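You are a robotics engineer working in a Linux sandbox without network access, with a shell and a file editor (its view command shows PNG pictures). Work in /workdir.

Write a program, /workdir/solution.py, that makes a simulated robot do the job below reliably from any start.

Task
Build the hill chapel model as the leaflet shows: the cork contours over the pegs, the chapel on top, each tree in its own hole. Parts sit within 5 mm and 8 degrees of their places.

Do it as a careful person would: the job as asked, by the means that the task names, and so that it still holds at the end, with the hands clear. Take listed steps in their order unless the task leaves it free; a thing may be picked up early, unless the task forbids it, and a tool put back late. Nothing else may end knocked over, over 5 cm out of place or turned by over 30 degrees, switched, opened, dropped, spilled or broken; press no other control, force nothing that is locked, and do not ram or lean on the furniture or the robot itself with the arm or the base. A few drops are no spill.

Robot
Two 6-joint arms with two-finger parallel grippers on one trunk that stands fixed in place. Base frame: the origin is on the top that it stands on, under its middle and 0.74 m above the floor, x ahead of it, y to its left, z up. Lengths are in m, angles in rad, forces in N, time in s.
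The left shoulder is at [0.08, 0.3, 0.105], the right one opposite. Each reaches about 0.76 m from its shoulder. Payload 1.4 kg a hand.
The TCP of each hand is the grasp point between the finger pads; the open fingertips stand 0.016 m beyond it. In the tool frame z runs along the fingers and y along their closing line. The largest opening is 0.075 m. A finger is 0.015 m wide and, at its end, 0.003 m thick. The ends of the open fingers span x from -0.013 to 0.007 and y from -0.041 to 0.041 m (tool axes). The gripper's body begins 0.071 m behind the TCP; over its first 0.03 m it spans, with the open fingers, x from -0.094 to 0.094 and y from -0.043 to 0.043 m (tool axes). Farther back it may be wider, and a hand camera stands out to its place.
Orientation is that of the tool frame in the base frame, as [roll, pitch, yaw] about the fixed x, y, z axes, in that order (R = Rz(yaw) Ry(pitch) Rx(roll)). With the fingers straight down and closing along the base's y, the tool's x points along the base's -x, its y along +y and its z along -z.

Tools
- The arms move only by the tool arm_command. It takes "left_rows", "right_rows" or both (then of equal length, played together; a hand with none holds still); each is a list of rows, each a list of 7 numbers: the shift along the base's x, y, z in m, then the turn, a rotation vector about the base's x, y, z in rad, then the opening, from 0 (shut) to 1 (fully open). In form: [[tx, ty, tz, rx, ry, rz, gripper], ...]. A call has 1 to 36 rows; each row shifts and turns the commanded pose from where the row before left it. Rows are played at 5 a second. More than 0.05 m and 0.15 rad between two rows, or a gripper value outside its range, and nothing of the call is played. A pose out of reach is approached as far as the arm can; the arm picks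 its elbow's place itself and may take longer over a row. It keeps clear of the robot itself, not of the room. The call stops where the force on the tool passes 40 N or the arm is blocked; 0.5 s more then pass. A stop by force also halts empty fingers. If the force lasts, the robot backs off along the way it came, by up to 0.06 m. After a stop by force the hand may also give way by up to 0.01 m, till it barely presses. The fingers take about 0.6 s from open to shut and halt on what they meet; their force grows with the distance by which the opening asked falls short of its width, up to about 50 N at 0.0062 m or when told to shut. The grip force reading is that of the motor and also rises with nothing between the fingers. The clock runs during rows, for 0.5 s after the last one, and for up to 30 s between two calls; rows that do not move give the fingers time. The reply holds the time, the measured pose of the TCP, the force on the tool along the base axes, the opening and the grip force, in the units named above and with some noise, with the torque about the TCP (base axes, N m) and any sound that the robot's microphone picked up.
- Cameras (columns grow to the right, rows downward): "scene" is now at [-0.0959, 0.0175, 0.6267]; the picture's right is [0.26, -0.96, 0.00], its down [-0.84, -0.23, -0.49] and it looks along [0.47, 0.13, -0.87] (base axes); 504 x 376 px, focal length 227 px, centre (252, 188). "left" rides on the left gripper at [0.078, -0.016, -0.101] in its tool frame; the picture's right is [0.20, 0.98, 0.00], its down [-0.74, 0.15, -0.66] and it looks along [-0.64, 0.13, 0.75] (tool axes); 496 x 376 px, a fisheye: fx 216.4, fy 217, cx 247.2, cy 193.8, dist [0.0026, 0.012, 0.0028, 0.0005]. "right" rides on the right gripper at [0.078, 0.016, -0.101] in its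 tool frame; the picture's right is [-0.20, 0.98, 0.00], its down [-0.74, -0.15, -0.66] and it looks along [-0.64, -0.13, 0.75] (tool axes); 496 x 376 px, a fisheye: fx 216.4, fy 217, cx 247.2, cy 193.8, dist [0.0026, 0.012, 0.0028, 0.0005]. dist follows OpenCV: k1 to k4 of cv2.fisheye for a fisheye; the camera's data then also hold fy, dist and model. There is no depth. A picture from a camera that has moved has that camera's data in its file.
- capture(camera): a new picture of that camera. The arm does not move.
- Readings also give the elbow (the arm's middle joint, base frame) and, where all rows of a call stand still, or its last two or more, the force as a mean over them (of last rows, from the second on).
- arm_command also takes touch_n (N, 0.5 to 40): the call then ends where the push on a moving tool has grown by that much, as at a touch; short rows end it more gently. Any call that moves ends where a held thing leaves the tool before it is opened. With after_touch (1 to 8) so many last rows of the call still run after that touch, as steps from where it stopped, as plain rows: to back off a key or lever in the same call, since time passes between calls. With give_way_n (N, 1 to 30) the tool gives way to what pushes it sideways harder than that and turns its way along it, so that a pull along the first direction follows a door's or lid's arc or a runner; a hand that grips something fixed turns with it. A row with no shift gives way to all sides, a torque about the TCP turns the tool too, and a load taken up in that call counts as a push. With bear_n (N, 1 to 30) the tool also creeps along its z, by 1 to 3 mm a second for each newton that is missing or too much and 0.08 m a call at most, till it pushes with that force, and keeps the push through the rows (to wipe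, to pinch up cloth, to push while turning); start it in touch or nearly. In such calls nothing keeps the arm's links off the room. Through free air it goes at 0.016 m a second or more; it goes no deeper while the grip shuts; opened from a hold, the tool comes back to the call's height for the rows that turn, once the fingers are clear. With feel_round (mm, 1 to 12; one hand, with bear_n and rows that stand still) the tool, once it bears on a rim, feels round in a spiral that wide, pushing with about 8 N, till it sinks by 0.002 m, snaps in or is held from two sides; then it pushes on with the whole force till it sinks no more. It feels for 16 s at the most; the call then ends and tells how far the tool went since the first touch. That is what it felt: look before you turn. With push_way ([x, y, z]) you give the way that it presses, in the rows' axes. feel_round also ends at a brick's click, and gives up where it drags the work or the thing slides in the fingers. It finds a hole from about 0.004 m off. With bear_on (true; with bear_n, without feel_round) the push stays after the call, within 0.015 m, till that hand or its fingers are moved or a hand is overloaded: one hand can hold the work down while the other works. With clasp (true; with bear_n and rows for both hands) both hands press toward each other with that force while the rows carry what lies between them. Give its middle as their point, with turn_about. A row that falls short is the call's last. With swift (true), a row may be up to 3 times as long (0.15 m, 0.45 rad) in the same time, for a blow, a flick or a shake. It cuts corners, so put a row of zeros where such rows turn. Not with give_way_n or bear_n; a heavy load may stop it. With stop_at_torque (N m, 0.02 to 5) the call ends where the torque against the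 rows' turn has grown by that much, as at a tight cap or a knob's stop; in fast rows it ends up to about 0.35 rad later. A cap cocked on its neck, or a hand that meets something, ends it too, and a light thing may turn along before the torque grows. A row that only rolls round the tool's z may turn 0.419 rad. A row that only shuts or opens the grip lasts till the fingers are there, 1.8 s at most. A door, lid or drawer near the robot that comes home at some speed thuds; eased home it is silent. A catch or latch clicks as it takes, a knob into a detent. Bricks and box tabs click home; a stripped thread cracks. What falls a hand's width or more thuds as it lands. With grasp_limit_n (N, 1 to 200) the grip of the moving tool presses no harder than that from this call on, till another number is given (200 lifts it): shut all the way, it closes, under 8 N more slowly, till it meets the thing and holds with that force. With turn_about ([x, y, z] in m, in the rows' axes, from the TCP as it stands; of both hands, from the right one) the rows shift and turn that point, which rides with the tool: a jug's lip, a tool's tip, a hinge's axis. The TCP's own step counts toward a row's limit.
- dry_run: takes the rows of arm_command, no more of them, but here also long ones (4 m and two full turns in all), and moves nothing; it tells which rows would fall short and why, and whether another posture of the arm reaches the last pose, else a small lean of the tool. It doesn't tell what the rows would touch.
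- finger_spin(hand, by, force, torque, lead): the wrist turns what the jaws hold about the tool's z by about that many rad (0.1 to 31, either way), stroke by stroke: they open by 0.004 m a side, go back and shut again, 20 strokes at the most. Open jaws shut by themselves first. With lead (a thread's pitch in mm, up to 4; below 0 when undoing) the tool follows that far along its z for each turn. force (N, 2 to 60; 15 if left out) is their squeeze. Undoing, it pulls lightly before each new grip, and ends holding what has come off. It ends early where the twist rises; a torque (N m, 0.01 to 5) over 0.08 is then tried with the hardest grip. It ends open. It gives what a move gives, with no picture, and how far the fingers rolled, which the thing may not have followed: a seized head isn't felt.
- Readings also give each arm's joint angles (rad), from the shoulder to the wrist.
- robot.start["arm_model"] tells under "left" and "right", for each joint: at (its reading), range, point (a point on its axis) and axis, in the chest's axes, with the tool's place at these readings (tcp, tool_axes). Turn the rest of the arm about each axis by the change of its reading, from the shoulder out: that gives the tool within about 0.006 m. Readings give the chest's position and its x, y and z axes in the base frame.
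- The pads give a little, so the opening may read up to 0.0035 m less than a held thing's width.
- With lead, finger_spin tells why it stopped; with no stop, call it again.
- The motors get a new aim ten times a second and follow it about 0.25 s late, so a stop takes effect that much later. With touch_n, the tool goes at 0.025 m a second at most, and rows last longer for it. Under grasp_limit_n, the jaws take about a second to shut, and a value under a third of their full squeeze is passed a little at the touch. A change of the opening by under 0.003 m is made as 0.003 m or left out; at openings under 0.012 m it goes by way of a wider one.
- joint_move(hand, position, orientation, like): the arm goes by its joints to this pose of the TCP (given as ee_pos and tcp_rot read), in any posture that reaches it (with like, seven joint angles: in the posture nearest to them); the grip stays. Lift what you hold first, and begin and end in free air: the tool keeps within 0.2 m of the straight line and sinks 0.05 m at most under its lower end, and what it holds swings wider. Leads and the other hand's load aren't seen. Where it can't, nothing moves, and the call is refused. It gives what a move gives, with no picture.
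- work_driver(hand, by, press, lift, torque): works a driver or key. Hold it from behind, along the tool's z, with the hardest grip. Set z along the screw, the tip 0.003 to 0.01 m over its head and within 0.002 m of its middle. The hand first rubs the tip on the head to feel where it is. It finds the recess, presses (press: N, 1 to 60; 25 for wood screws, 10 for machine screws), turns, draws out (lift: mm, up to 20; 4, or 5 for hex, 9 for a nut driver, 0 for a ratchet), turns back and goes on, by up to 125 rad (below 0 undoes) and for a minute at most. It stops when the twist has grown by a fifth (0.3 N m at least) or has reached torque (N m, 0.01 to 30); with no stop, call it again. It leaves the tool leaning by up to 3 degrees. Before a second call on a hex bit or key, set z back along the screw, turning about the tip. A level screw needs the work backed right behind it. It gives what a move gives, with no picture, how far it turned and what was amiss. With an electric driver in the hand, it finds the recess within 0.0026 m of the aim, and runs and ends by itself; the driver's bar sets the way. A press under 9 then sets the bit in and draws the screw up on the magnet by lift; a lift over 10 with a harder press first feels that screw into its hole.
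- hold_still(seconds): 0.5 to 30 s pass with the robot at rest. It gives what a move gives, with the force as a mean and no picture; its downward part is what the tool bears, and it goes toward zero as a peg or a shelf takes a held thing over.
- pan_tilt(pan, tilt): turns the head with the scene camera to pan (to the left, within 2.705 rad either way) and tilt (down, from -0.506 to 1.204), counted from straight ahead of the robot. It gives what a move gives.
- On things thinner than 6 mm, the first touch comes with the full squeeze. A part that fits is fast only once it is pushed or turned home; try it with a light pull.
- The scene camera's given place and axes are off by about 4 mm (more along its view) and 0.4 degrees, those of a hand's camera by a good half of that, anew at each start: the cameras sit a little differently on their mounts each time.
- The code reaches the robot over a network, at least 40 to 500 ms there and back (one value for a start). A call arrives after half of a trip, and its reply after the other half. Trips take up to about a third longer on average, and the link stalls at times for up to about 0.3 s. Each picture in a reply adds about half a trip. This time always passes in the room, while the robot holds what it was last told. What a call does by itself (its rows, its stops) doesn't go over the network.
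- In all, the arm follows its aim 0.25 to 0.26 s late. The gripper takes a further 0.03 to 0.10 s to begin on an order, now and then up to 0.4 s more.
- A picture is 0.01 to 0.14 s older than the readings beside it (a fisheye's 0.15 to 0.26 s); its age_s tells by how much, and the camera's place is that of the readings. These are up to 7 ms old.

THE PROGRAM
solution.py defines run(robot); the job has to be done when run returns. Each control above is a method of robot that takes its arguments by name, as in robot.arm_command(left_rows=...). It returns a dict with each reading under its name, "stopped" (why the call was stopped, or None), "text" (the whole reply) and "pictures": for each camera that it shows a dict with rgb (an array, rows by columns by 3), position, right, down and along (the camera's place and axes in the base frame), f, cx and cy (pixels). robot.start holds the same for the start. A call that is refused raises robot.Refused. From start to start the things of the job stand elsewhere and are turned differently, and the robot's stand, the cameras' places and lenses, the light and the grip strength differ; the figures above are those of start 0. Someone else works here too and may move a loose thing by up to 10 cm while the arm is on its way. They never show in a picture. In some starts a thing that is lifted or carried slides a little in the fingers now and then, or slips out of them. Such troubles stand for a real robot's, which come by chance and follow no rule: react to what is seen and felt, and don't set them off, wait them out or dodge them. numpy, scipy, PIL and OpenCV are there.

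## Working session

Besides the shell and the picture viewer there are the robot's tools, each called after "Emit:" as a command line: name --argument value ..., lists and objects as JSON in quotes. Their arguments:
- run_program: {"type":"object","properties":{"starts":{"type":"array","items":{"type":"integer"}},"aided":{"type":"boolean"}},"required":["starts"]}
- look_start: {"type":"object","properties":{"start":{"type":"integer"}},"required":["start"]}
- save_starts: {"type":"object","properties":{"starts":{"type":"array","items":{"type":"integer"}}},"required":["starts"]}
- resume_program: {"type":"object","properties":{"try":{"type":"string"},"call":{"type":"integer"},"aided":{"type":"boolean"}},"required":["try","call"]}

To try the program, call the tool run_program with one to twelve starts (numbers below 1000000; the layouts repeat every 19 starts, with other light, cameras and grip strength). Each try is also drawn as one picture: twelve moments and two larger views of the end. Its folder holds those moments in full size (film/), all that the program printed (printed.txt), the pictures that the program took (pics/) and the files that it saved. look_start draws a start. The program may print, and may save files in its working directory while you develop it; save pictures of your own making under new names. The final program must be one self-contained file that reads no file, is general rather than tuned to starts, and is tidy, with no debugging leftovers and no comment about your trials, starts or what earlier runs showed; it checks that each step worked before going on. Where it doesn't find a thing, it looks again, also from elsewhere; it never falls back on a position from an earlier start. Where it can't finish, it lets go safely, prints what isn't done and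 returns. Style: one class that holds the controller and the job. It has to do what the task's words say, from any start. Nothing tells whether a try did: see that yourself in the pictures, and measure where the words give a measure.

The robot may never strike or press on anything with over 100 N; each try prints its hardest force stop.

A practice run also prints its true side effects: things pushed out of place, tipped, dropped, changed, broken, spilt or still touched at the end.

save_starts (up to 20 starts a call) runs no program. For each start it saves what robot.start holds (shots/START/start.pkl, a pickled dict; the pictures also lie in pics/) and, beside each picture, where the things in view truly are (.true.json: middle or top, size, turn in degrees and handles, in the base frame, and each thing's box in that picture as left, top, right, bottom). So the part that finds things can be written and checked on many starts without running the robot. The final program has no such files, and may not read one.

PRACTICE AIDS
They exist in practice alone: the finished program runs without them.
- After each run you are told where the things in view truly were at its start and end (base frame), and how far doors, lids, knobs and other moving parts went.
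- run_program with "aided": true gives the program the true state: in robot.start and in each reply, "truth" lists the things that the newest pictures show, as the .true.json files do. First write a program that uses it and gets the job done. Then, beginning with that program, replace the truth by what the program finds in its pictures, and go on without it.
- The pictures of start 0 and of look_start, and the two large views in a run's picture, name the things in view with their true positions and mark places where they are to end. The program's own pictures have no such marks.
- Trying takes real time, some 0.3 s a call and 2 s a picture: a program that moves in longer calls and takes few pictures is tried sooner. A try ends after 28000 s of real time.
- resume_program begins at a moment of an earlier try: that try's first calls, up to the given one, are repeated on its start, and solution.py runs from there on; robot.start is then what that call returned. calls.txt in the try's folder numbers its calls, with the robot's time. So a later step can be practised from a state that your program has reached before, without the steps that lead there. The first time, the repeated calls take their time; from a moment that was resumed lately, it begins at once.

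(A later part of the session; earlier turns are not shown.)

```bash
cd /workdir/src; cat e_plan.py f_job.py
```

```text
    # ----------------------------------------------------------------------------------- planning

    def strain(self, arm, tools, care=1.0):
        """Readings for tool poses, and what it costs the arm to hold them (infinite beyond its reach)."""
        q = self.readings_for(arm, tools)
        slack = leeway(q)
        costs = 0.04 / np.maximum(slack, 0.01) + 0.1 * (q[..., [1, 4, 5]] ** 2).sum(-1)
        return q, np.where((slack > 0.02 * care) & (tools[..., 2, 2] < -0.3), costs, np.inf)

    def ways(self, arm, kind, grasps, T, mouth, others, putting, care=1.0):
        """What it costs with each grasp to take a part from pose T or to put it there (infinite if
        the arm can't), and how the part is best turned, or let go above T, for that."""
        body, variants, extras = SHAPES[kind], np.eye(4)[None], np.zeros(1)
        if kind in TREES or (kind in FOLDS and putting):
            variants = likenesses(kind)
            extras = 3.0 * (kind not in TREES) * (np.arange(len(variants)) > 0)
        elif putting and mouth > 0.025:
            drops = np.arange(0, mouth - 0.02, 0.008)
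            variants, extras = shift(z=drops), 12 * drops
        variant, number = np.indices((len(variants), len(grasps.T))).reshape(2, -1)
        poses = T @ variants[variant]
        tools, lift = poses @ grasps.T[number], rise(mouth) - variants[variant, 2, 3]
        steps = [tools, backed_off(tools, lift / 2, 0), *[backed_off(tools, lift, RETREAT * share) for share in (0, 0.5, 1)]]
        q, strains = self.strain(arm, np.array(steps), care)
        costs = grasps.cost[number] + extras[variant] + strains.max(0)
        alive, least = np.flatnonzero(np.isfinite(costs)), np.full(len(costs), 0.008)
        opening = grasps.width[number] + grasps.play[number] * (RELEASE if putting else 2)
        for step in (0, 2, 4, 1, 3):
            if not len(alive):
                break
            load = (body, inverse(grasps.T[number[alive]])) if step > 2 else None
            hand = self.arm_solids(arm, q[step, alive], opening[alive])[:3]
            own = [gap(part.shape, part.T, body, poses[alive], 0.008) for part in hand]
            gaps = np.min([self.clearance(arm, q[step, alive], opening[alive], others, load, 0.008), *own], 0)
            least[alive] = np.minimum(least[alive], gaps)
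            alive = alive[gaps > 0.0025 * care - 0.0017]
        table = np.full(len(costs), np.inf)
        table[alive] = costs[alive] + 0.002 / (least[alive] + 0.002)
        table = table.reshape(len(variants), -1)
        return table.min(0), variants[table.argmin(0)]

    def options(self, kind, T, mouth, others, putting):
        """The costs of the ways to take or put a part, by arm and grasp."""
        return np.array([self.ways(arm, kind, GRASPS[kind], T, mouth, others, putting)[0] for arm in self.arms])

    def goal_of(self, seat):
        return self.where(self.board) @ seat.T

    def depth_of(self, thing):
        """How far a part has to be lifted to come off its peg or out of its hole."""
        if thing.parent is self.rack:
            return 0.016
        offsets = [(self.relative(thing, self.board)[:3, 3] - seat.T[:3, 3], seat.mouth)
                   for stage in self.stages for seat in stage if seat.kind == thing.kind]
        return max([0] + [mouth - offset[2] for offset, mouth in offsets if norm(offset[:2]) < 0.004])

    def takes(self, thing):
        return self.options(thing.kind, self.where(thing), self.depth_of(thing), self.obstacles(thing), False)

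    def choose(self, seats):
        """Which of a step's open seats to fill next, and with which part, so that the others stay easy."""
        kinds = {seat.kind for seat in seats}
        parts = [thing for thing in self.things.values() if thing.kind in kinds and not self.is_mounted(thing)]
        pairings = [order for order in permutations(parts, len(seats)) if all(a.kind == b.kind for a, b in zip(order, seats))]
        if len(seats) == 1 or any(part.T is None for part in parts):
            return pairings[0][0], seats[0]
        takes, costs, standing = {part.name: self.takes(part) for part in parts}, {}, self.obstacles(*parts)
        for seat in seats:
            filled = [Record(shape=SHAPES[other.kind], T=self.goal_of(other)) for other in seats if other is not seat]
            now, last = [self.options(seat.kind, self.goal_of(seat), seat.mouth, standing + more, True) for more in ([], filled)]
            for part in parts:
                if part.kind == seat.kind:
                    take, relay = takes[part.name], 4 if part.kind not in TREES else 30
                    first, later = [min((take + put).min(), take.min() + put.min() + relay, 40) for put in (now, last)]
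                    costs[part.name, seat.name] = (first, min(later, first + 10))
        return min(((sum(costs[part.name, seat.name][seat is not seats[first]] for part, seat in zip(order, seats)),
                     order[first], seats[first]) for order in pairings for first in range(len(seats))),
                   key=lambda choice: choice[0])[1:]

    def resting_places(self, thing, others):
        """Upright poses for a part on the bare table, and how much room each leaves."""
        places = GRID[::6, ::6][self.bare[::6, ::6]]
        yaws = np.arctan2(*self.where(self.board)[1::-1, 0]) + np.radians(np.arange(0, 360, 30))
        poses = (shift(*places.T)[:, None] @ spin(Z, yaws)).reshape(-1, 4, 4)
        margin = cv2.erode(np.uint8(self.bare), np.ones((11, 11))) > 0
        poses = poses[margin[cells_at(apply(poses, thing.shape.pieces[0].rings[0, ::3 if thing.kind in OUTLINES else 1]))].all(1)]
        room = np.full(len(poses), 0.03)
        for other in others + self.robot_solids(parked=True):
            free = np.flatnonzero(room > 0.012)
            room[free] = np.minimum(room[free], gap(thing.shape, poses[free], other.shape, other.T, 0.03))
        return poses[room > 0.012], room[room > 0.012]

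    def relay(self, thing, grasps, takes, puts, others):
        """Where to set a part down so that it can be taken anew and put on its seat: the cost of it
        all, that pose, and the cost by arm and grasp of getting it there."""
        def reach(costs, grasps):
            found = np.full(len(poses), np.inf)
            for arm, row in zip(self.arms, costs):
                some = np.argsort(row)[:min(np.isfinite(row).sum(), 24)]
                strains = self.strain(arm, poses[:, None] @ grasps.T[some], 4)[1]
                found = np.minimum(found, (strains + row[some]).min(1, initial=np.inf))
            return found

        poses, room = self.resting_places(thing, others)
        guesses = reach(takes, grasps) + reach(puts, GRASPS[thing.kind]) + 0.02 / room
        guesses += 2 * norm(poses[:, :3, 3] - self.where(thing)[:3, 3], axis=1)
        best = (np.inf, None, None)
        for attempt in range(30):
            if not np.isfinite(guesses).any() or (attempt > 3 and best[1] is not None):
                break
            T = poses[guesses.argmin()]
            guesses[(norm(poses[:, :3, 3] - T[:3, 3], axis=1) < 0.04) & (poses[:, :3, 0] @ T[:3, 0] > 0.8)] = np.inf
            there = takes + [self.ways(arm, thing.kind, grasps, T, 0, others, True)[0] for arm in self.arms]
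            onward = puts + self.options(thing.kind, T, 0, others, False) if np.isfinite(there).any() else there
            if there.min() + onward.min() < best[0]:
                best = (there.min() + onward.min(), T, there)
        return best

    def plan(self, thing, seat):
        """The arm and the grasp that take a part next, and the pose on the table where it is to be
        set down on its way (None: straight to its seat); or None."""
        others, takes = self.obstacles(thing), self.takes(thing)
        puts = self.options(thing.kind, self.goal_of(seat), seat.mouth, others, True)
        costs, spot = takes + puts, None
        if thing.kind not in TREES and np.isfinite(takes.min() + puts.min()) and costs.min() > takes.min() + puts.min() + 2.5:
            cost, T, there = self.relay(thing, GRASPS[thing.kind], takes, puts, others)
            if cost < costs.min() + 1:
                costs, spot = there, T
        if np.isinf(costs.min()):
            return None
        number, grasp = np.unravel_index(costs.argmin(), costs.shape)
        return self.arms[number], pick_out(GRASPS[thing.kind], [grasp]), spot

    # ----------------------------------------------------------------------------------- handling

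    def approach(self, arm, thing, grasp):
        """Bring the open hand over a part, following it if it has been moved. Gives the tool's pose
        in the part's frame, or None."""
        for _ in range(3):
            depth = self.depth_of(thing)
            cost, turn = self.ways(arm, thing.kind, grasp, self.where(thing), depth, self.obstacles(thing), False, 0.3)
            tool = self.where(thing) @ turn[0] @ grasp.T[0]
            hover = self.readings_for(arm, backed_off(tool, rise(depth), RETREAT))
            if np.isinf(cost[0]) or not self.travel(arm, hover, grasp.width[0] + 2 * grasp.play[0]):
                return None
            self.look(arm.camera, thing)
            if thing not in self.sure_things():
                return None
            if (abs(between(tool, self.where(thing) @ turn[0] @ grasp.T[0])) < 3 * BOUNDS).all():
                return turn[0] @ grasp.T[0]
        return None

    def take(self, arm, thing, grasp):
        """Pick a part up; true if it is in the hand."""
        hold, lift = self.approach(arm, thing, grasp), rise(self.depth_of(thing))
        if hold is None:
            return False
        pads, weights = 0.01 * Z, np.array([1, 1, 1, 0.05, 0.05, 0.03])
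        near = self.glide(arm, [backed_off(self.where(thing) @ hold, lift, 0)])
        before = self.where(thing) @ hold
        self.look(arm.camera, thing)
        tool = self.where(thing) @ hold
        near = near and thing.sure and (abs(between(before, tool)) < 2 * BOUNDS).all()
        if near and self.settle(arm, backed_off(tool, lift, 0), pads, weights, 0.002, 2) < 0.004 and self.glide(arm, [tool]):
            if self.settle(arm, tool, pads, weights, 0.0015, 2) < 0.004 and self.drive(arm, [], grip=0):
                if -0.006 < arm.opening - grasp.width[0] < 0.004:
                    # The pads centre the part and turn it square to themselves.
                    drift = between(np.eye(4), self.relative(thing, arm) @ hold) * (1, 0, 1, 0.5, 1, 0.5)
                    self.put_node(thing, arm, nudged(np.eye(4), drift) @ inverse(hold), 1.5 * SLIDE)
                    arm.held, arm.width = thing, arm.opening
                    tool = self.where(arm)
                    self.glide(arm, [backed_off(tool, lift, 0), backed_off(tool, lift, RETREAT)], free=False)
                    return self.holds(arm)
                self.loosen(thing, JOLT * (FLAT if thing.parent is None else 1))
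        self.withdraw(arm, grasp.width[0] + 2 * grasp.play[0], lift)
        self.look(arm.camera, thing)
        return False

    def holds(self, arm):
        """Whether the hand still holds its part; one that has slipped out counts as lost."""
        if arm.held and arm.opening < arm.width - 0.007:
            thing, arm.held = arm.held, None
            self.put_node(thing, None, self.where(thing), JOLT)
            thing.sure = False
        return bool(arm.held)

    def withdraw(self, arm, opening, lift):
        """Open the fingers and draw them back."""
        self.drive(arm, [], grip=opening)
        tool = self.where(arm)
        self.glide(arm, [backed_off(tool, lift, 0), backed_off(tool, lift, RETREAT)], free=False)

    def watch(self, arm, slide=1.0):
        """Look at a held part, which may have slid; true if it is still held and seen."""
        if self.holds(arm):
            self.loosen(arm.held, slide * SLIDE)
            self.look(arm.camera, arm.held)
        return self.holds(arm) and arm.held.sure

    def carry(self, arm, grasp, goal, mouth):
        """Bring the held part over the pose that the function goal gives. Gives how it is to be
        turned and lifted against that pose, or None."""
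        thing = arm.held
        for _ in range(4):
            hold = Record(**{**vars(grasp), "T": self.relative(arm, thing)[None]})
            cost, variant = self.ways(arm, thing.kind, hold, goal(), mouth, self.obstacles(), True, 0)
            turn = pose(variant[0, :3, :3])
            tool = goal() @ turn @ hold.T[0]
            if np.isinf(cost[0]):
                return None
            arrived = self.travel(arm, self.readings_for(arm, backed_off(tool, rise(mouth), RETREAT)))
            if not self.watch(arm, 2):
                return None
            if not self.board.sure and not self.find(self.board):
                return None
            if arrived and (abs(between(tool, goal() @ turn @ self.relative(arm, thing))) < 2 * BOUNDS).all():
                return turn, variant[0, 2, 3]
        return None

    def lower(self, arm, goal, mouth, drop):
        """Line the held part up over the pose that goal gives and bring it down; true once it is on."""
        thing = arm.held

        def steer(height, z_weight, tolerance, tries, **options):
            weights = np.array([1, 1, z_weight, 0.03, 0.03, 0.03 * (thing.kind not in TREES) + 0.003])
            return self.settle(arm, tool(height), self.relative(thing, arm)[:3, 3], weights, tolerance, tries, **options)

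        def tool(height):
            return goal() @ shift(z=height) @ self.relative(arm, thing)

        def sink(height, forces):
            for force in (0, *forces):
                if between(tool(height), self.where(arm))[2] < 0.001:
                    break
                if force:
                    self.shove(arm, tool(height), self.relative(thing, arm)[:3, 3], force)
                else:
                    self.glide(arm, [tool(height - 0.001)], 0.008, free=False)

        for _ in range(4):
            self.glide(arm, [tool(mouth + 0.007)])
            if not self.watch(arm):
                return False
            if not mouth:
                steer(0.003, 1, 0.0015, 2)
                steer(0, 1, 0.001, 1, free=False)
                return True
            steer(mouth + 0.003, 0.5, 0.001, 2)
            if not self.watch(arm, 0.3):
                return False
            steer(mouth + 0.0025, 0.4, 0.0007, 4)
            steer(mouth - 0.004, 0.4, 0, 1, free=False)
            sink(max(mouth - 0.012, 0), (4, 8))
            self.loosen(self.board, FLAT * BOUNDS / 4)
            self.loosen(arm, 2 * DRIFT)
            if not self.watch(arm):
                return False
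            offset = misfit(thing.kind, self.where(thing), goal())
            if offset[2] < mouth - 0.004 and norm(offset[:2]) < 0.0025 and norm(offset[3:5]) < 0.1:
                sink(drop, (5, 10, 15))
                self.loosen(self.board, FLAT * BOUNDS / 3)
                return True
            self.glide(arm, [backed_off(self.where(arm), mouth + 0.007 - offset[2], 0)], free=False)
        return False

    def put(self, arm, grasp, seat, spot):
        """Put the held part on its seat, or on the table if a spot is given; true once it is let go."""
        thing, mouth = arm.held, seat.mouth if spot is None else 0

        def goal():
            return self.goal_of(seat) if spot is None else spot

        how = self.carry(arm, grasp, goal, mouth)
        if how is None or not self.lower(arm, lambda: goal() @ how[0], mouth, how[1]):
            return False
        offset = misfit(thing.kind, self.where(thing), goal())
        if spot is None:
            self.put_node(thing, self.board, seat.T @ how[0] @ shift(z=np.clip(offset[2], 0, mouth)), BOUNDS / 3)
        else:
            self.put_node(thing, None, shift(*offset[:2]) @ spot @ how[0], FLAT * BOUNDS / 2)
        arm.held = None
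        self.withdraw(arm, grasp.width[0] + RELEASE * grasp.play[0], rise(mouth) - max(offset[2], 0))
        if spot is None:
            self.inspect(arm, thing, seat)
        return True

    def inspect(self, arm, thing, seat):
        """See how far down a part has come on its peg or in its hole."""
        data = self.robot.capture(camera=arm.name)["pictures"][arm.name]
        turned, trials = pose(thing.T[:3, :3], seat.T[:3, 3]), []
        sigmas = np.array([0.0006, 0.0006, 0.002, 0.025, 0.025, 0.015])
        self.note_motion(arm, given_pose(data) @ inverse(arm.camera.T))
        for height in np.arange(0, thing.T[2, 3] - seat.T[2, 3] + 0.005, 0.005):
            self.put_node(thing, self.board, turned @ shift(z=height), sigmas)
            trials.append((self.fit(data, arm.camera, self.sure_things(), self.spread).pic.share[thing.name], -height))
        self.put_node(thing, self.board, turned @ shift(z=-max(trials)[1]), sigmas)
        self.absorb(data, arm.camera, thing)

    def press(self, thing, seat):
        """Push a contour that hangs on the pegs down, with a finger on either side of them."""
        goal, others = self.goal_of(seat), self.obstacles(thing)
        costs = np.array([self.ways(arm, thing.kind, PRESSES, goal, 0.02, others, False, 0.5)[0] for arm in self.arms])
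        number, way = np.unravel_index(costs.argmin(), costs.shape)
        arm, tool, lift = self.arms[number], goal @ PRESSES.T[way], rise(seat.mouth)
        if np.isfinite(costs.min()) and self.travel(arm, self.readings_for(arm, backed_off(tool, lift, 0.02)), PRESSES.width[way]):
            self.look(arm.camera)
            if thing in self.sure_things():
                tool = self.goal_of(seat) @ PRESSES.T[way]
                self.glide(arm, [backed_off(tool, lift, 0)])
                self.glide(arm, [backed_off(tool, -0.002, 0)], 0.008, free=False)
                self.shove(arm, tool, 0.016 * Z, 12)
                self.glide(arm, [backed_off(tool, lift, 0), backed_off(tool, lift, 0.02)], free=False)
                self.loosen(self.board, FLAT * BOUNDS / 3)
                self.inspect(arm, thing, seat)

    def set_aside(self, arm, grasp, seat):
        """Get rid of a held part that can't go on its seat as it is held."""
        thing, others = arm.held, self.obstacles()
        hold = Record(**{**vars(grasp), "T": self.relative(arm, thing)[None]})
        takes = np.array([[0 if other is arm else np.inf] for other in self.arms])
        puts = self.options(thing.kind, self.goal_of(seat), seat.mouth, others, True)
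        spot = self.relay(thing, hold, takes, puts, others)[1]
        if spot is not None:
            self.put(arm, grasp, seat, spot)

    # ------------------------------------------------------------------------------------ the job

    def nearest_arm(self, point):
        return min(self.arms, key=lambda arm: norm(self.where(arm.parent)[:3, 3] - point))

    def find(self, thing):
        """Look for a thing in the last picture, then from the hands, outward from where it was."""
        pics = [self.latest]
        if self.search(thing, pics):
            return True
        last = thing if thing.T is not None else self.board
        centre = self.where(last)[:2, 3] if last.T is not None else GRID[self.table].mean(0)
        targets = GRID[::10, ::10][self.table[::10, ::10]]
        for turn in (0.7, -0.7, 0) * 4:
            if not len(targets):
                break
            target = targets[norm(targets - centre, axis=1).argmin()]
            targets = targets[norm(targets - target, axis=1) > 0.1]
            holding = [arm for arm in self.arms if arm.held]
            pic = self.view((holding or [self.nearest_arm(np.r_[target, 0])])[0], np.r_[target, 0.02], turn)
            pics += [pic] if pic else []
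            if pic and self.search(thing, pics[-3:]):
                return True
        return False

    def survey(self):
        """Find the table and the large things from the head, then the small ones from a hand."""
        def scene(data):
            pic = picture(data)
            pic.blockers = self.robot_solids()
            prepare_search(pic, pic.blockers)
            return pic

        pics = [scene(self.robot.start["pictures"]["scene"])]
        for arm in self.arms:
            self.drive(arm, [arm.parked], 0.04)
        data = self.robot.capture(camera="scene")["pictures"]["scene"]
        pics.append(scene(data))
        self.table, self.bare = table_cells(pics)
        for name, x in RACK_ROW.items():
            self.put_node(self.things[name], self.rack, shift(x, 0, 0.004), [0.0005, 0.0005, 0.0005, 0.02, 0.02, 0])
        for name in ("baseboard", "leaflet", *OUTLINES, "rack"):
            self.search(self.things[name], pics)
        pics = [self.absorb(data, self.scene)]
        for thing, turn in ((self.board, 0), (self.rack, 0.7), (self.rack, -0.7)):
            if thing.sure or self.find(thing):
                target = apply(self.where(thing), thing.shape.middle[None])[0]
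                pics.append(self.view(self.nearest_arm(self.where(self.board)[:3, 3]), target, turn))
        for thing in self.things.values():
            if not thing.sure and not self.search(thing, [pic for pic in pics if pic]) and thing.kind != "leaflet":
                self.find(thing)
            if thing.sure and thing.kind in GRASPS:
                flat = apply(self.relative(thing, None), thing.shape.corners)
                footprint = cv2.fillConvexPoly(np.zeros(self.bare.shape, np.uint8), cv2.convexHull(np.int32(np.c_[cells_at(flat)[::-1]])), 1)
                self.bare |= self.table & (cv2.dilate(footprint, np.ones((9, 9))) > 0)

    def mount(self, thing, seat):
        """Get a part onto its seat; true once it is seen to sit there."""
        for _ in range(9):
            if not all(needed.sure or self.find(needed) for needed in (self.board, thing.parent or thing, thing)):
                return False
            offset = misfit(thing.kind, self.where(thing), self.goal_of(seat))
            if (abs(offset) < BOUNDS * np.repeat([1, 1 + (thing.kind in TREES)], 3)).all():
                if thing.kind not in TREES:
                    self.put_node(thing, self.board, pose(thing.T[:3, :3], seat.T[:3, 3]), SNUG)
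                seat.part = thing
                return True
            if thing.kind in OUTLINES and self.depth_of(thing) > 0.004:
                self.press(thing, seat)
                continue
            plan = self.plan(thing, seat)
            if plan is None:
                return False
            arm, grasp, spot = plan
            if self.take(arm, thing, grasp) and not self.put(arm, grasp, seat, spot) and self.holds(arm):
                self.set_aside(arm, grasp, seat)
                if arm.held:
                    return False
        return False

    def build(self):
        self.survey()
        for stage in self.stages:
            for _ in stage:
                if not self.mount(*self.choose([seat for seat in stage if not seat.part])):
                    print("Not done:", ", ".join(seat.name for step in self.stages for seat in step if not seat.part))
                    return
        for arm in self.arms:
            self.park(arm)
```

```bash
cd /workdir/src; cat dbg.py x2.py tools.py t_fake.py m.py mk.sh ed.py t3.py t4.py t5.py; ls /workdir /workdir/runs /workdir/shots | head -80
```

```text
import pickle, time, traceback, os
np.set_printoptions(precision=1, suppress=True, linewidth=200)
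LOG = open("log.txt", "w", buffering=1)


def short(n): return n.replace('model ', '').replace(' cork contour', '').replace('chapel ', '').replace('hill ', '')
def md(s): return ' '.join('%.1f' % v for v in np.r_[s[:3] * 1e3, np.degrees(s[3:])])


class Recorder:
    def __init__(s, robot):
        s.robot, s.start, s.Refused, s.log, s.n = robot, robot.start, robot.Refused, [("start", {}, s.strip(robot.start))], 0
        s.last = robot.start; s.wall = {}; s.t0 = time.time(); s.c0 = time.process_time(); s.depth = 0; s.time = robot.start.get('time', 0)

    def say(s, *a): print('%3d %5.0f' % (s.n, s.time) + '  ' * s.depth, *a, file=LOG)

    def strip(s, r):
        r = dict(r)
        r["pictures"] = {k: {a: b for a, b in p.items() if a != "rgb"} for k, p in (r.get("pictures") or {}).items()}
        return r

    def __getattr__(s, name):
        def call(**kw):
            t0 = time.time(); r = getattr(s.robot, name)(**kw); s.wall[name] = s.wall.get(name, 0) + time.time() - t0
            s.n += 1; s.time = r.get('time', s.time)
            s.log.append((name, kw, s.strip(r)))
            s.last = r
            if r.get("stopped"): s.say("STOPPED", r["stopped"])
            if 'sound' in r.get('text', '').lower(): s.say('SOUND', [l for l in r['text'].split('\n') if 'sound' in l.lower()])
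            return r
        return call

    def save(s):
        print('wall', round(time.time() - s.t0), 'sim', round(s.time), 'cpu', round(time.process_time() - s.c0), 'calls', s.n)
        pickle.dump(s.log, open("log.pkl", "wb"))


def traced(name):
    def method(s, *a, **k):
        R = s.robot
        R.say(name, *[x.name for x in a if hasattr(x, 'name')]); R.depth += 1
        try: r = getattr(ChapelBuilder, name)(s, *a, **k)
        finally: R.depth -= 1
        if r is None or r is False: R.say(name, '->', r)
        return r
    return method


class Traced(ChapelBuilder):
    for _n in 'take put carry lower press set_aside find survey tow'.split(): locals()[_n] = traced(_n)
    focus = None

    def mount(s, thing, seat):
        s.focus = thing, seat; s.dump()
        r = traced('mount')(s, thing, seat)
        return r

    def dump(s):
        pickle.dump({k: v for k, v in vars(s).items() if k not in ('robot', 'latest')}, open('state%03d.pkl' % s.robot.n, 'wb'))

    def lower(s, *a):
        s.dump()
        return traced('lower')(s, *a)

    def plan(s, thing, seat):
        r = super().plan(thing, seat)
        if r: T = r[1].T[0]; s.robot.say('plan', r[0].name, 'at', T[:3, 3] * 1e3, 'z', T[:3, 2], 'spot', None if r[2] is None else r[2][:2, 3] * 1e3)
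        else: s.robot.say('NO PLAN')
        return r

    def search(s, thing, pics):
        r = super().search(thing, pics)
        s.robot.say('search', thing.name, r and md(between(np.eye(4), s.where(thing))))
        return r

    def settle(s, arm, T, point, weights, *a, **k):
        e = lambda: md(between(T @ shift(*point), s.where(arm) @ shift(*point)))
        before, n = e(), s.robot.n
        r = super().settle(arm, T, point, weights, *a, **k)
        s.robot.say('settle', before, '=>', e(), 'n', s.robot.n - n, 'F', np.array(s.robot.last.get(arm.name + '_contact_force', 0)).round())
        return r

    def glide(s, arm, poses, *a, **k):
        r = super().glide(arm, poses, *a, **k)
        s.robot.say('glide', md(between(poses[-1], s.where(arm))), 'F', np.array(s.robot.last[arm.name + '_contact_force']).round(), 'open %.1f' % (arm.opening * 1e3))
        return r

    def shove(s, arm, T, point, force):
        super().shove(arm, T, point, force)
        s.robot.say('shove', force, md(between(T, s.where(arm))), 'F', np.array(s.robot.log[-2][2].get(arm.name + '_contact_force', 0)).round())

    def travel(s, arm, goal, *a, **k):
        r = super().travel(arm, goal, *a, **k)
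        s.robot.say('travel', arm.name, r, goal * 57.3, 'err', (arm.q - goal) * 1e3)
        return r

    def absorb(s, data, camera, wanted=None):
        sure = s.sure_things(); thing = s.focus and s.focus[0]
        rel = lambda: inverse(s.where(camera.parent)) @ s.where(thing)
        before = rel() if thing and thing.T is not None else None; B = s.relative(s.board, camera.parent) if s.board.sure else None
        pic = super().absorb(data, camera, wanted)
        out = ['look %.2f' % (sum(pic.found.values()) / max(1, sum(pic.expected.values())))]
        out += ['%s %d/%d' % (n, pic.found[n], pic.expected[n]) for n in pic.found if (thing and n == thing.name) or (pic.expected[n] > 15 and pic.share[n] < .6)]
        out += ['LOST ' + t.name for t in sure if not t.sure]
        if before is not None:
            out += ['| upd', md(between(before, rel()))]
            if thing.parent is not None and thing.parent is not s.rack and s.board.sure:
                off = misfit(thing.kind, s.where(thing), s.goal_of(s.focus[1]))
                if norm(off[:2]) < .01: out += ['| off', md(off)]
        s.robot.say(*out)
        im = cv2.resize((255 * (pic.rgb / 255.) ** .75).astype(np.uint8)[:, :, ::-1], None, fx=2, fy=2, interpolation=cv2.INTER_CUBIC)
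        for u, x, n in zip((pic.edges.pixel + .5) * 2 - .5, pic.errors, pic.edges.noise):
            cv2.circle(im, tuple(np.round(u * 16).astype(int).tolist()), 16, (255, 0, 0) if np.isnan(x) else (0, 255, 0) if abs(x) < 2 * n else (0, 0, 255), -1, cv2.LINE_AA, 4)
        cv2.imwrite('fit%03d.jpg' % s.robot.n, im)
        return pic


def run(robot):
    R = Recorder(robot)
    try:
        Traced(R).build()
    except Exception:
        traceback.print_exc(file=LOG); print(traceback.format_exc()[-400:])
    finally:
        R.save()
import sys,pickle,json,glob,time,os
sys.path.insert(0,'/workdir/dev')
from mont import mont
PARTS=sorted(glob.glob('/workdir/src/[a-f]_*.py'))
def source(): return ''.join(open(p).read() for p in PARTS)
open('/tmp/job_src.py','w').write(source())
exec(compile(source(),'/tmp/job_src.py','exec'))
np.set_printoptions(precision=4,suppress=True,linewidth=170)
def gam(a,g=.75): return (255*(a/255.)**g).astype(np.uint8)[:,:,::-1].copy()
def short(n): return n.replace('model ','').replace(' cork contour','').replace('chapel ','').replace('hill ','')
def truth_of(i):
    t={}
    for f in sorted(glob.glob(f'/workdir/shots/{i}/**/*.true.json',recursive=True)):
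        j=json.load(open(f));j=j['things'] if isinstance(j,dict) else j
        for x in j: t[(x['name'],tuple(x['centre']))]=x
    return list(t.values())
def true_poses(th):
    out={};trees=[]
    for t in th:
        n=short(t['name'])
        if n not in SHAPES: continue
        T=spin(Z,np.radians(t['yaw']));m=SHAPES[n].middle*[1,1,0] if n!='leaflet' else np.zeros(3)
        T[:3,3]=np.r_[t['centre'][:2],t['foot_top_z'][0]]-T[:3,:3]@m
        if n in('spruce','birch'): trees.append((t['centre'][0],n,T))
        else: out[n]=T
    trees.sort(key=lambda a:a[0])
    if len(trees)>=4 and [t[1] for t in trees[:4]]==['spruce','birch','spruce','spruce']:
        d=trees[3][2][:3,3]-trees[0][2][:3,3];R=shift(*trees[2][2][:2,3])@spin(Z,np.arctan2(d[1],d[0]));out['rack']=R
        for n,x in RACK_ROW.items(): out[n]=R@shift(x,0,.004)
    return out
def yaw_of(T): return np.degrees(np.arctan2(T[1,0],T[0,0]))
def err(name,T,U):
    f=360/FOLDS.get(name.split()[0],1);m=SHAPES[name.split()[0]].middle[None]
    return np.r_[(apply(T,m)-apply(U,m))[0]*1e3,(yaw_of(T)-yaw_of(U)+f/2)%f-f/2]
def draw(pic,scale=2):
    im=cv2.resize(gam(pic.rgb),None,fx=scale,fy=scale,interpolation=cv2.INTER_CUBIC)
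    for u,x,n in zip((pic.edges.pixel+.5)*scale-.5,pic.errors,pic.edges.noise):
        cv2.circle(im,tuple(np.round(u*16).astype(int)),8*scale//1,(255,0,0) if np.isnan(x) else (0,255,0) if abs(x)<2*n else (0,0,255),-1,cv2.LINE_AA,4)
    return im
def wire(pic,solids,scale=2,im=None,col=(0,255,255)):
    if im is None: im=cv2.resize(gam(pic.rgb),None,fx=scale,fy=scale,interpolation=cv2.INTER_CUBIC)
    for s in solids:
        for p in s.shape.pieces:
          for q in (p,*p.holes):
            P=along(apply(s.T,q.starts),apply(s.T,q.ends),np.full(len(q.starts),12))[0];u=project(pic,P).reshape(-1,12,2)
            for l in u:
                if in_frame(pic,l).any() and abs(l).max()<2000: cv2.polylines(im,[np.round(((l+.5)*scale-.5)*16).astype(np.int32)],False,col,1,cv2.LINE_AA,4)
    return im
def start_of(i): return pickle.load(open(f'/workdir/shots/{i}/start.pkl','rb'))
def load_log(run):
    d=glob.glob(f'/workdir/runs/{run}*')[0];L=pickle.load(open(d+'/log.pkl','rb'))
    files=sorted([f for f in glob.glob(d+'/pics/*.png') if not os.path.basename(f).startswith('000_')],key=lambda f:int(os.path.basename(f).split('_')[0]))
    for n,(name,kw,r) in enumerate(L):
        for cam,p in r['pictures'].items():
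            f=f'{d}/pics/000_{cam}.png' if n==0 else files.pop(0)
            assert f.endswith(cam+'.png'),(f,cam,n)
            p['rgb']=cv2.imread(f)[:,:,::-1].copy()
    return L
def all_truth(L):
    t={}
    for _,_,r in L:
        for x in r.get('truth',[]): t[(x['name'],tuple(x['centre']))]=x
    return list(t.values())
def replay_survey(run,known=None):
    L=load_log(run);b=ChapelBuilder(Record(start=L[0][2]));U=true_poses(all_truth(L));pics=[]
    for n,T in U.items():
        if known is None or n in known: b.put_node(b.things[n],None,T,FLAT*np.repeat([.002,.02],3))
    for name,kw,r in L[1:]:
        if name=='capture':
            c=kw['camera'];cam=b.scene if c=='scene' else [a for a in b.arms if a.name==c][0].camera
            pics.append(b.absorb(r['pictures'][c],cam))
        else: b.read(r)
    return b,U,pics
def md(s): return ' '.join('%.1f' % v for v in np.r_[s[:3] * 1e3, np.degrees(s[3:])])
def restore(run,n):
    b=ChapelBuilder.__new__(ChapelBuilder);vars(b).update(pickle.load(open(f'/workdir/runs/{run}/state{n:03d}.pkl','rb')));return b
def replay(b,L,a,z,hook=None):
    for n in range(a+1,z+1):
        name,kw,r=L[n]
        if name=='capture':
            c=kw['camera'];cam=b.scene if c=='scene' else [a for a in b.arms if a.name==c][0].camera
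            if c!='scene' and cam.parent.held: b.loosen(cam.parent.held,SLIDE)
            pic=b.absorb(r['pictures'][c],cam)
            if hook: hook(n,pic,r)
        else: b.read(r)
from tools import *
class Fake:
    """Kinematic stand-in with a renderer, to catch logic errors."""
    Refused=Exception
    def __init__(s,i,events=()):
        S=start_of(i);s.S=S;s.U=true_poses(truth_of(i));s.b=b=ChapelBuilder(Record(start=S));s.rng=np.random.default_rng(i)
        p=picture(S['pictures']['scene']);prepare_search(p,b.robot_solids());s.table=table_cells([p])[0]
        s.cmd={a.name:b.where(a) for a in b.arms};s.held={};s.t=0;s.cam={a.name:a.camera.T for a in b.arms};s.cam['scene']=given_pose(S['pictures']['scene'])
        s.events=list(events);s.n=0
        s.start=s.reply();s.start['pictures']={c:s.render(c) for c in s.cam}
    def reply(s):
        r=dict(stopped=None,time=s.t,text='')
        for a in s.b.arms:
            T=s.b.where(a);h=a.name
            r.update({h+'_ee_pos':T[:3,3],h+'_tcp_rot':Rotation.from_matrix(T[:3,:3]).as_euler('xyz'),h+'_opening':a.opening,h+'_contact_force':np.zeros(3)})
        return r
    def render(s,c):
        p=dict(s.S['pictures'][c]);T=s.cam[c] if c=='scene' else s.b.where([a for a in s.b.arms if a.name==c][0])@s.cam[c]
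        p.update(position=T[:3,3],right=T[:3,0],down=T[:3,1],along=T[:3,2]);pic=picture(p);H,W=pic.rgb.shape[:2]
        d=rays(pic,np.stack(np.meshgrid(np.arange(W),np.arange(H)),-1).reshape(-1,2)*1.)
        sol=[Record(shape=SHAPES[n.split()[0]],T=U) for n,U in s.U.items()]
        rob=s.b.robot_solids() if c=='scene' else [x for a in s.b.arms for x in (s.b.arm_solids(a,a.q,a.opening)[:2] if a.name==c else s.b.arm_solids(a,a.q,a.opening))]
        depth,col=cast(sol+rob,T[:3,3],d)
        fl=T[:3,3]+d*(T[2,3]/np.maximum(-d[:,2:],1e-3));col[np.isinf(depth)&~s.table[cells_at(fl)]]=(70,65,58)
        p['rgb']=np.clip(cv2.GaussianBlur(col.reshape(H,W,3),(0,0),.7)*.9+s.rng.normal(0,1,(H,W,3)),0,255).astype(np.uint8);return p
    def capture(s,camera): s.t+=.4;return dict(pictures={camera:s.render(camera)})
    def arm_command(s,**kw):
        s.n+=1
        for a in s.b.arms:
            rows=kw.get(a.name+'_rows',[]);assert len(rows)<=36
            for w in rows:
                assert norm(w[:3])<=.05 and norm(w[3:6])<=.15 and 0<=w[6]<=1,w
                s.cmd[a.name]=nudged(s.cmd[a.name],np.array(w));c=joint_angles(inverse(a.parent.T)@s.cmd[a.name]);assert leeway(c)>-.06,c
                FRICTION=friction_lags(a.q);f=FRICTION+s.rng.normal(0,.001,6);q=np.where(abs(c-a.q)>FRICTION*.9,np.clip(a.q,c-f,c+f),a.q);old=s.b.where(a);a.q=q;T=s.b.where(a);s.t+=.2
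                if a.name in s.held:
                    n,rel=s.held[a.name];s.U[n]=T@rel
                    if w[6]*.075>a.opening: s.drop(n);del s.held[a.name];a.opening=w[6]*.075
                elif w[6]==0 and a.opening>.01:
                    a.opening=0
                    for n,U in s.U.items():
                        G=GRASPS.get(n.split()[0])
                        if G is None: continue
                        e=norm((U@likenesses(n.split()[0])[:,None]@G.T)[...,:3,3]-T[:3,3],axis=-1).min(0)
                        if e.min()<.005:
                            a.opening=G.width[e.argmin()]-.002;rel=inverse(T)@U;rel[1,3]-=(rel@G.T[e.argmin()])[1,3]*(n.split()[0] not in TREES);s.held[a.name]=n,rel;break
                else:
                    a.opening=w[6]*.075
                    tip=apply(T,.016*Z[None])[0];was=apply(old,.016*Z[None])[0]
                    for n in OUTLINES:
                        l=apply(inverse(s.U[n]),was[None])[0]
                        if a.opening<.01 and l[2]<.009 and tip[2]<.009 and abs(l[:2]).max()<.018: s.U[n]=shift(*(tip-was)[:2])@s.U[n]
        s.t+=.7
        for e in s.events: e(s)
        return s.reply()
    def drop(s,n):
        k=n.split()[0]
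        for st in stages():
            for seat in st:
                G=s.U['baseboard']@seat.T
                if seat.kind==k:
                    o=misfit(k,s.U[n],G)
                    if norm(o[:2])<.003: s.U[n]=pose(max(G@likenesses(k),key=lambda A:A[:3,0]@s.U[n][:3,0])[:3,:3],G[:3,3]);return
        s.U[n]=shift(*s.U[n][:2,3])@spin(Z,np.radians(yaw_of(s.U[n])))
if __name__=='__main__':
    i=int(sys.argv[1]);os.makedirs(f'/tmp/f{i}',exist_ok=True);src=open('dbg.py').read()+open('x2.py').read();os.chdir(f'/tmp/f{i}');os.system('rm -f *');exec(compile(src,'/workdir/src/dbg.py','exec'));run(Fake(i))
import sys,glob,cv2
sys.path.insert(0,'/workdir/dev')
from mont import mont
# usage: m.py out cols scale run n n n [run n n]
out,cols,scale=sys.argv[1],int(sys.argv[2]),float(sys.argv[3]);ims=[];crop=None
for a in sys.argv[4:]:
    if ',' in a: crop=list(map(int,a.split(',')))
    elif '_' in a or '/' in a: run=a if '/' in a else '/workdir/runs/'+a
    else:
        im=cv2.imread('%s/fit%03d.jpg'%(run,int(a)))
        if crop: im=im[crop[1]:crop[3],crop[0]:crop[2]]
        im=cv2.resize(im,None,fx=scale,fy=scale,interpolation=cv2.INTER_AREA if scale<1 else cv2.INTER_CUBIC);cv2.putText(im,a,(5,20),0,.7,(255,255,255),2);ims.append(im)
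mont(ims,cols,1,f'/workdir/v/{out}.png')
#!/bin/bash
cd /workdir/src; cat [a-f]_*.py dbg.py $1 > /workdir/solution.py; python3 -m py_compile /workdir/solution.py
def sub(f,a,b):
    f='/workdir/src/'+f;s=open(f).read(); assert s.count(a)==1,(f,a,s.count(a)); open(f,'w').write(s.replace(a,b))
def span(f,a,z,b):
    """replace from a up to (not including) z; z=None: to the end"""
    f='/workdir/src/'+f;s=open(f).read(); assert s.count(a)==1,(f,a,s.count(a)); i=s.index(a); j=s.index(z,i) if z else len(s); open(f,'w').write(s[:i]+b+s[j:])
from tools import *
def setup(i):
    S=start_of(i);b=ChapelBuilder(Record(start=S));U=true_poses(truth_of(i))
    for n,T in U.items(): b.put_node(b.things[n],None,T,FLAT*.001)
    for a in b.arms: a.q=b.park_readings(a);a.causes[:]=0
    return b,U
if __name__=='__main__':
  for i in (map(int,sys.argv[1:]) if sys.argv[1:] else range(19)):
    b,U=setup(i);out=[];t0=time.time()
    for n,seat in SEATS.items():
        t=b.things[n];G=GRASPS[t.kind]
        if t.T is None: out.append('?');continue
        best=(np.inf,);P=Q=''
        for a in b.arms:
            c1,v1=b.ways(a,t,G,b.where(t),.016*(t.kind in TREES),False);c2,v2=b.ways(a,t,G,b.seat_of(t),seat.mouth,True)
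            P+=a.name[0]*int(np.isfinite(c1).any());Q+=a.name[0]*int(np.isfinite(c2).any());g=(c1+c2).argmin()
            if (c1+c2)[g]<best[0]: best=((c1+c2)[g],a.name[0],g//len(TILTS),int(round(np.degrees(TILTS[g%len(TILTS)]))),int(v2[g][2,3]*1e3))
        out.append('%s%d/%d%s(%.1f)'%(best[1],best[2],best[3],'^%d'%best[4] if best[4] else '',best[0]) if np.isfinite(best[0]) else f'[{n}:{P}>{Q}]')
        b.put_node(t,b.board,seat.T,FLAT*.001)
    print(i,' '.join(out),round(time.time()-t0),flush=True)
from t3 import *
def top(b,S=420,extra=()):
    im=np.full((int(1.0*S),int(1.3*S),3),255,np.uint8)
    px=lambda P:np.c_[(0.8-P[:,1])*S,(0.9-P[:,0])*S].astype(np.int32)
    for a in b.arms:
        c=px(b.where(a.parent)[None,:3,3])[0]
        for r in (.05,.2,.5,.65): cv2.circle(im,tuple(map(int,c)),int(r*S),(200,200,200),1)
    for s in b.solids(b.sure_things())+[Record(shape=STAND,T=np.eye(4))]+list(extra):
        for p in s.shape.pieces:
            for q in (p,*p.holes):
                cv2.polylines(im,[cv2.convexHull(px(apply(s.T,q.rings.reshape(-1,3))))],True,(0,0,0),1)
    return im
if __name__=='__main__':
    ims=[]
    for i in (0,4,9,1,14,13):
        b,U=setup(i);im=top(b);cv2.putText(im,str(i),(5,20),0,.7,(0,0,255));ims.append(im)
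        print(i,{n:(T[:2,3].round(3).tolist(),round(yaw_of(T))) for n,T in U.items() if ' ' not in n})
    mont(ims,3,1,'/workdir/v/c06.png')
from tools import *
run='010_start0';L=load_log(run);print(sorted(os.path.basename(f) for f in glob.glob(f'/workdir/runs/{run}/state*')))
b=restore(run,126);t,seat=b.focus
for x in b.things.values(): x.missed=0
replay(b,L,126,133);a=b.arms[1];a.held=None;T=b.where(t);T=shift(*T[:2,3])@spin(Z,np.radians(-18));T[:3,3]=(.305,-.033,0);b.put_node(t,None,T,FLAT*.001)
np.set_printoptions(precision=1)
print(b.takes(t)[0].reshape(2,-1));print(b.options(t.kind,b.goal_of(seat),seat.mouth,b.obstacles(t),True)[0].reshape(2,-1));print(b.depth_of(t),b.plan(t,seat))
/workdir:
__pycache__
bak
dev
pics
runs
shots
solution.py
src
start0
v

/workdir/runs:
002_start1
003_start1
004_start0
005_start0
006_start0
007_start0
007_start1
007_start14
008_start2
009_start4
010_start0
010_start2
010_start3
011_start0
012_start0
013_start0
013_start2
013_start5

/workdir/shots:
0
1
10
11
12
13
14
15
16
17
18
2
3
4
5
6
7
8
9
```

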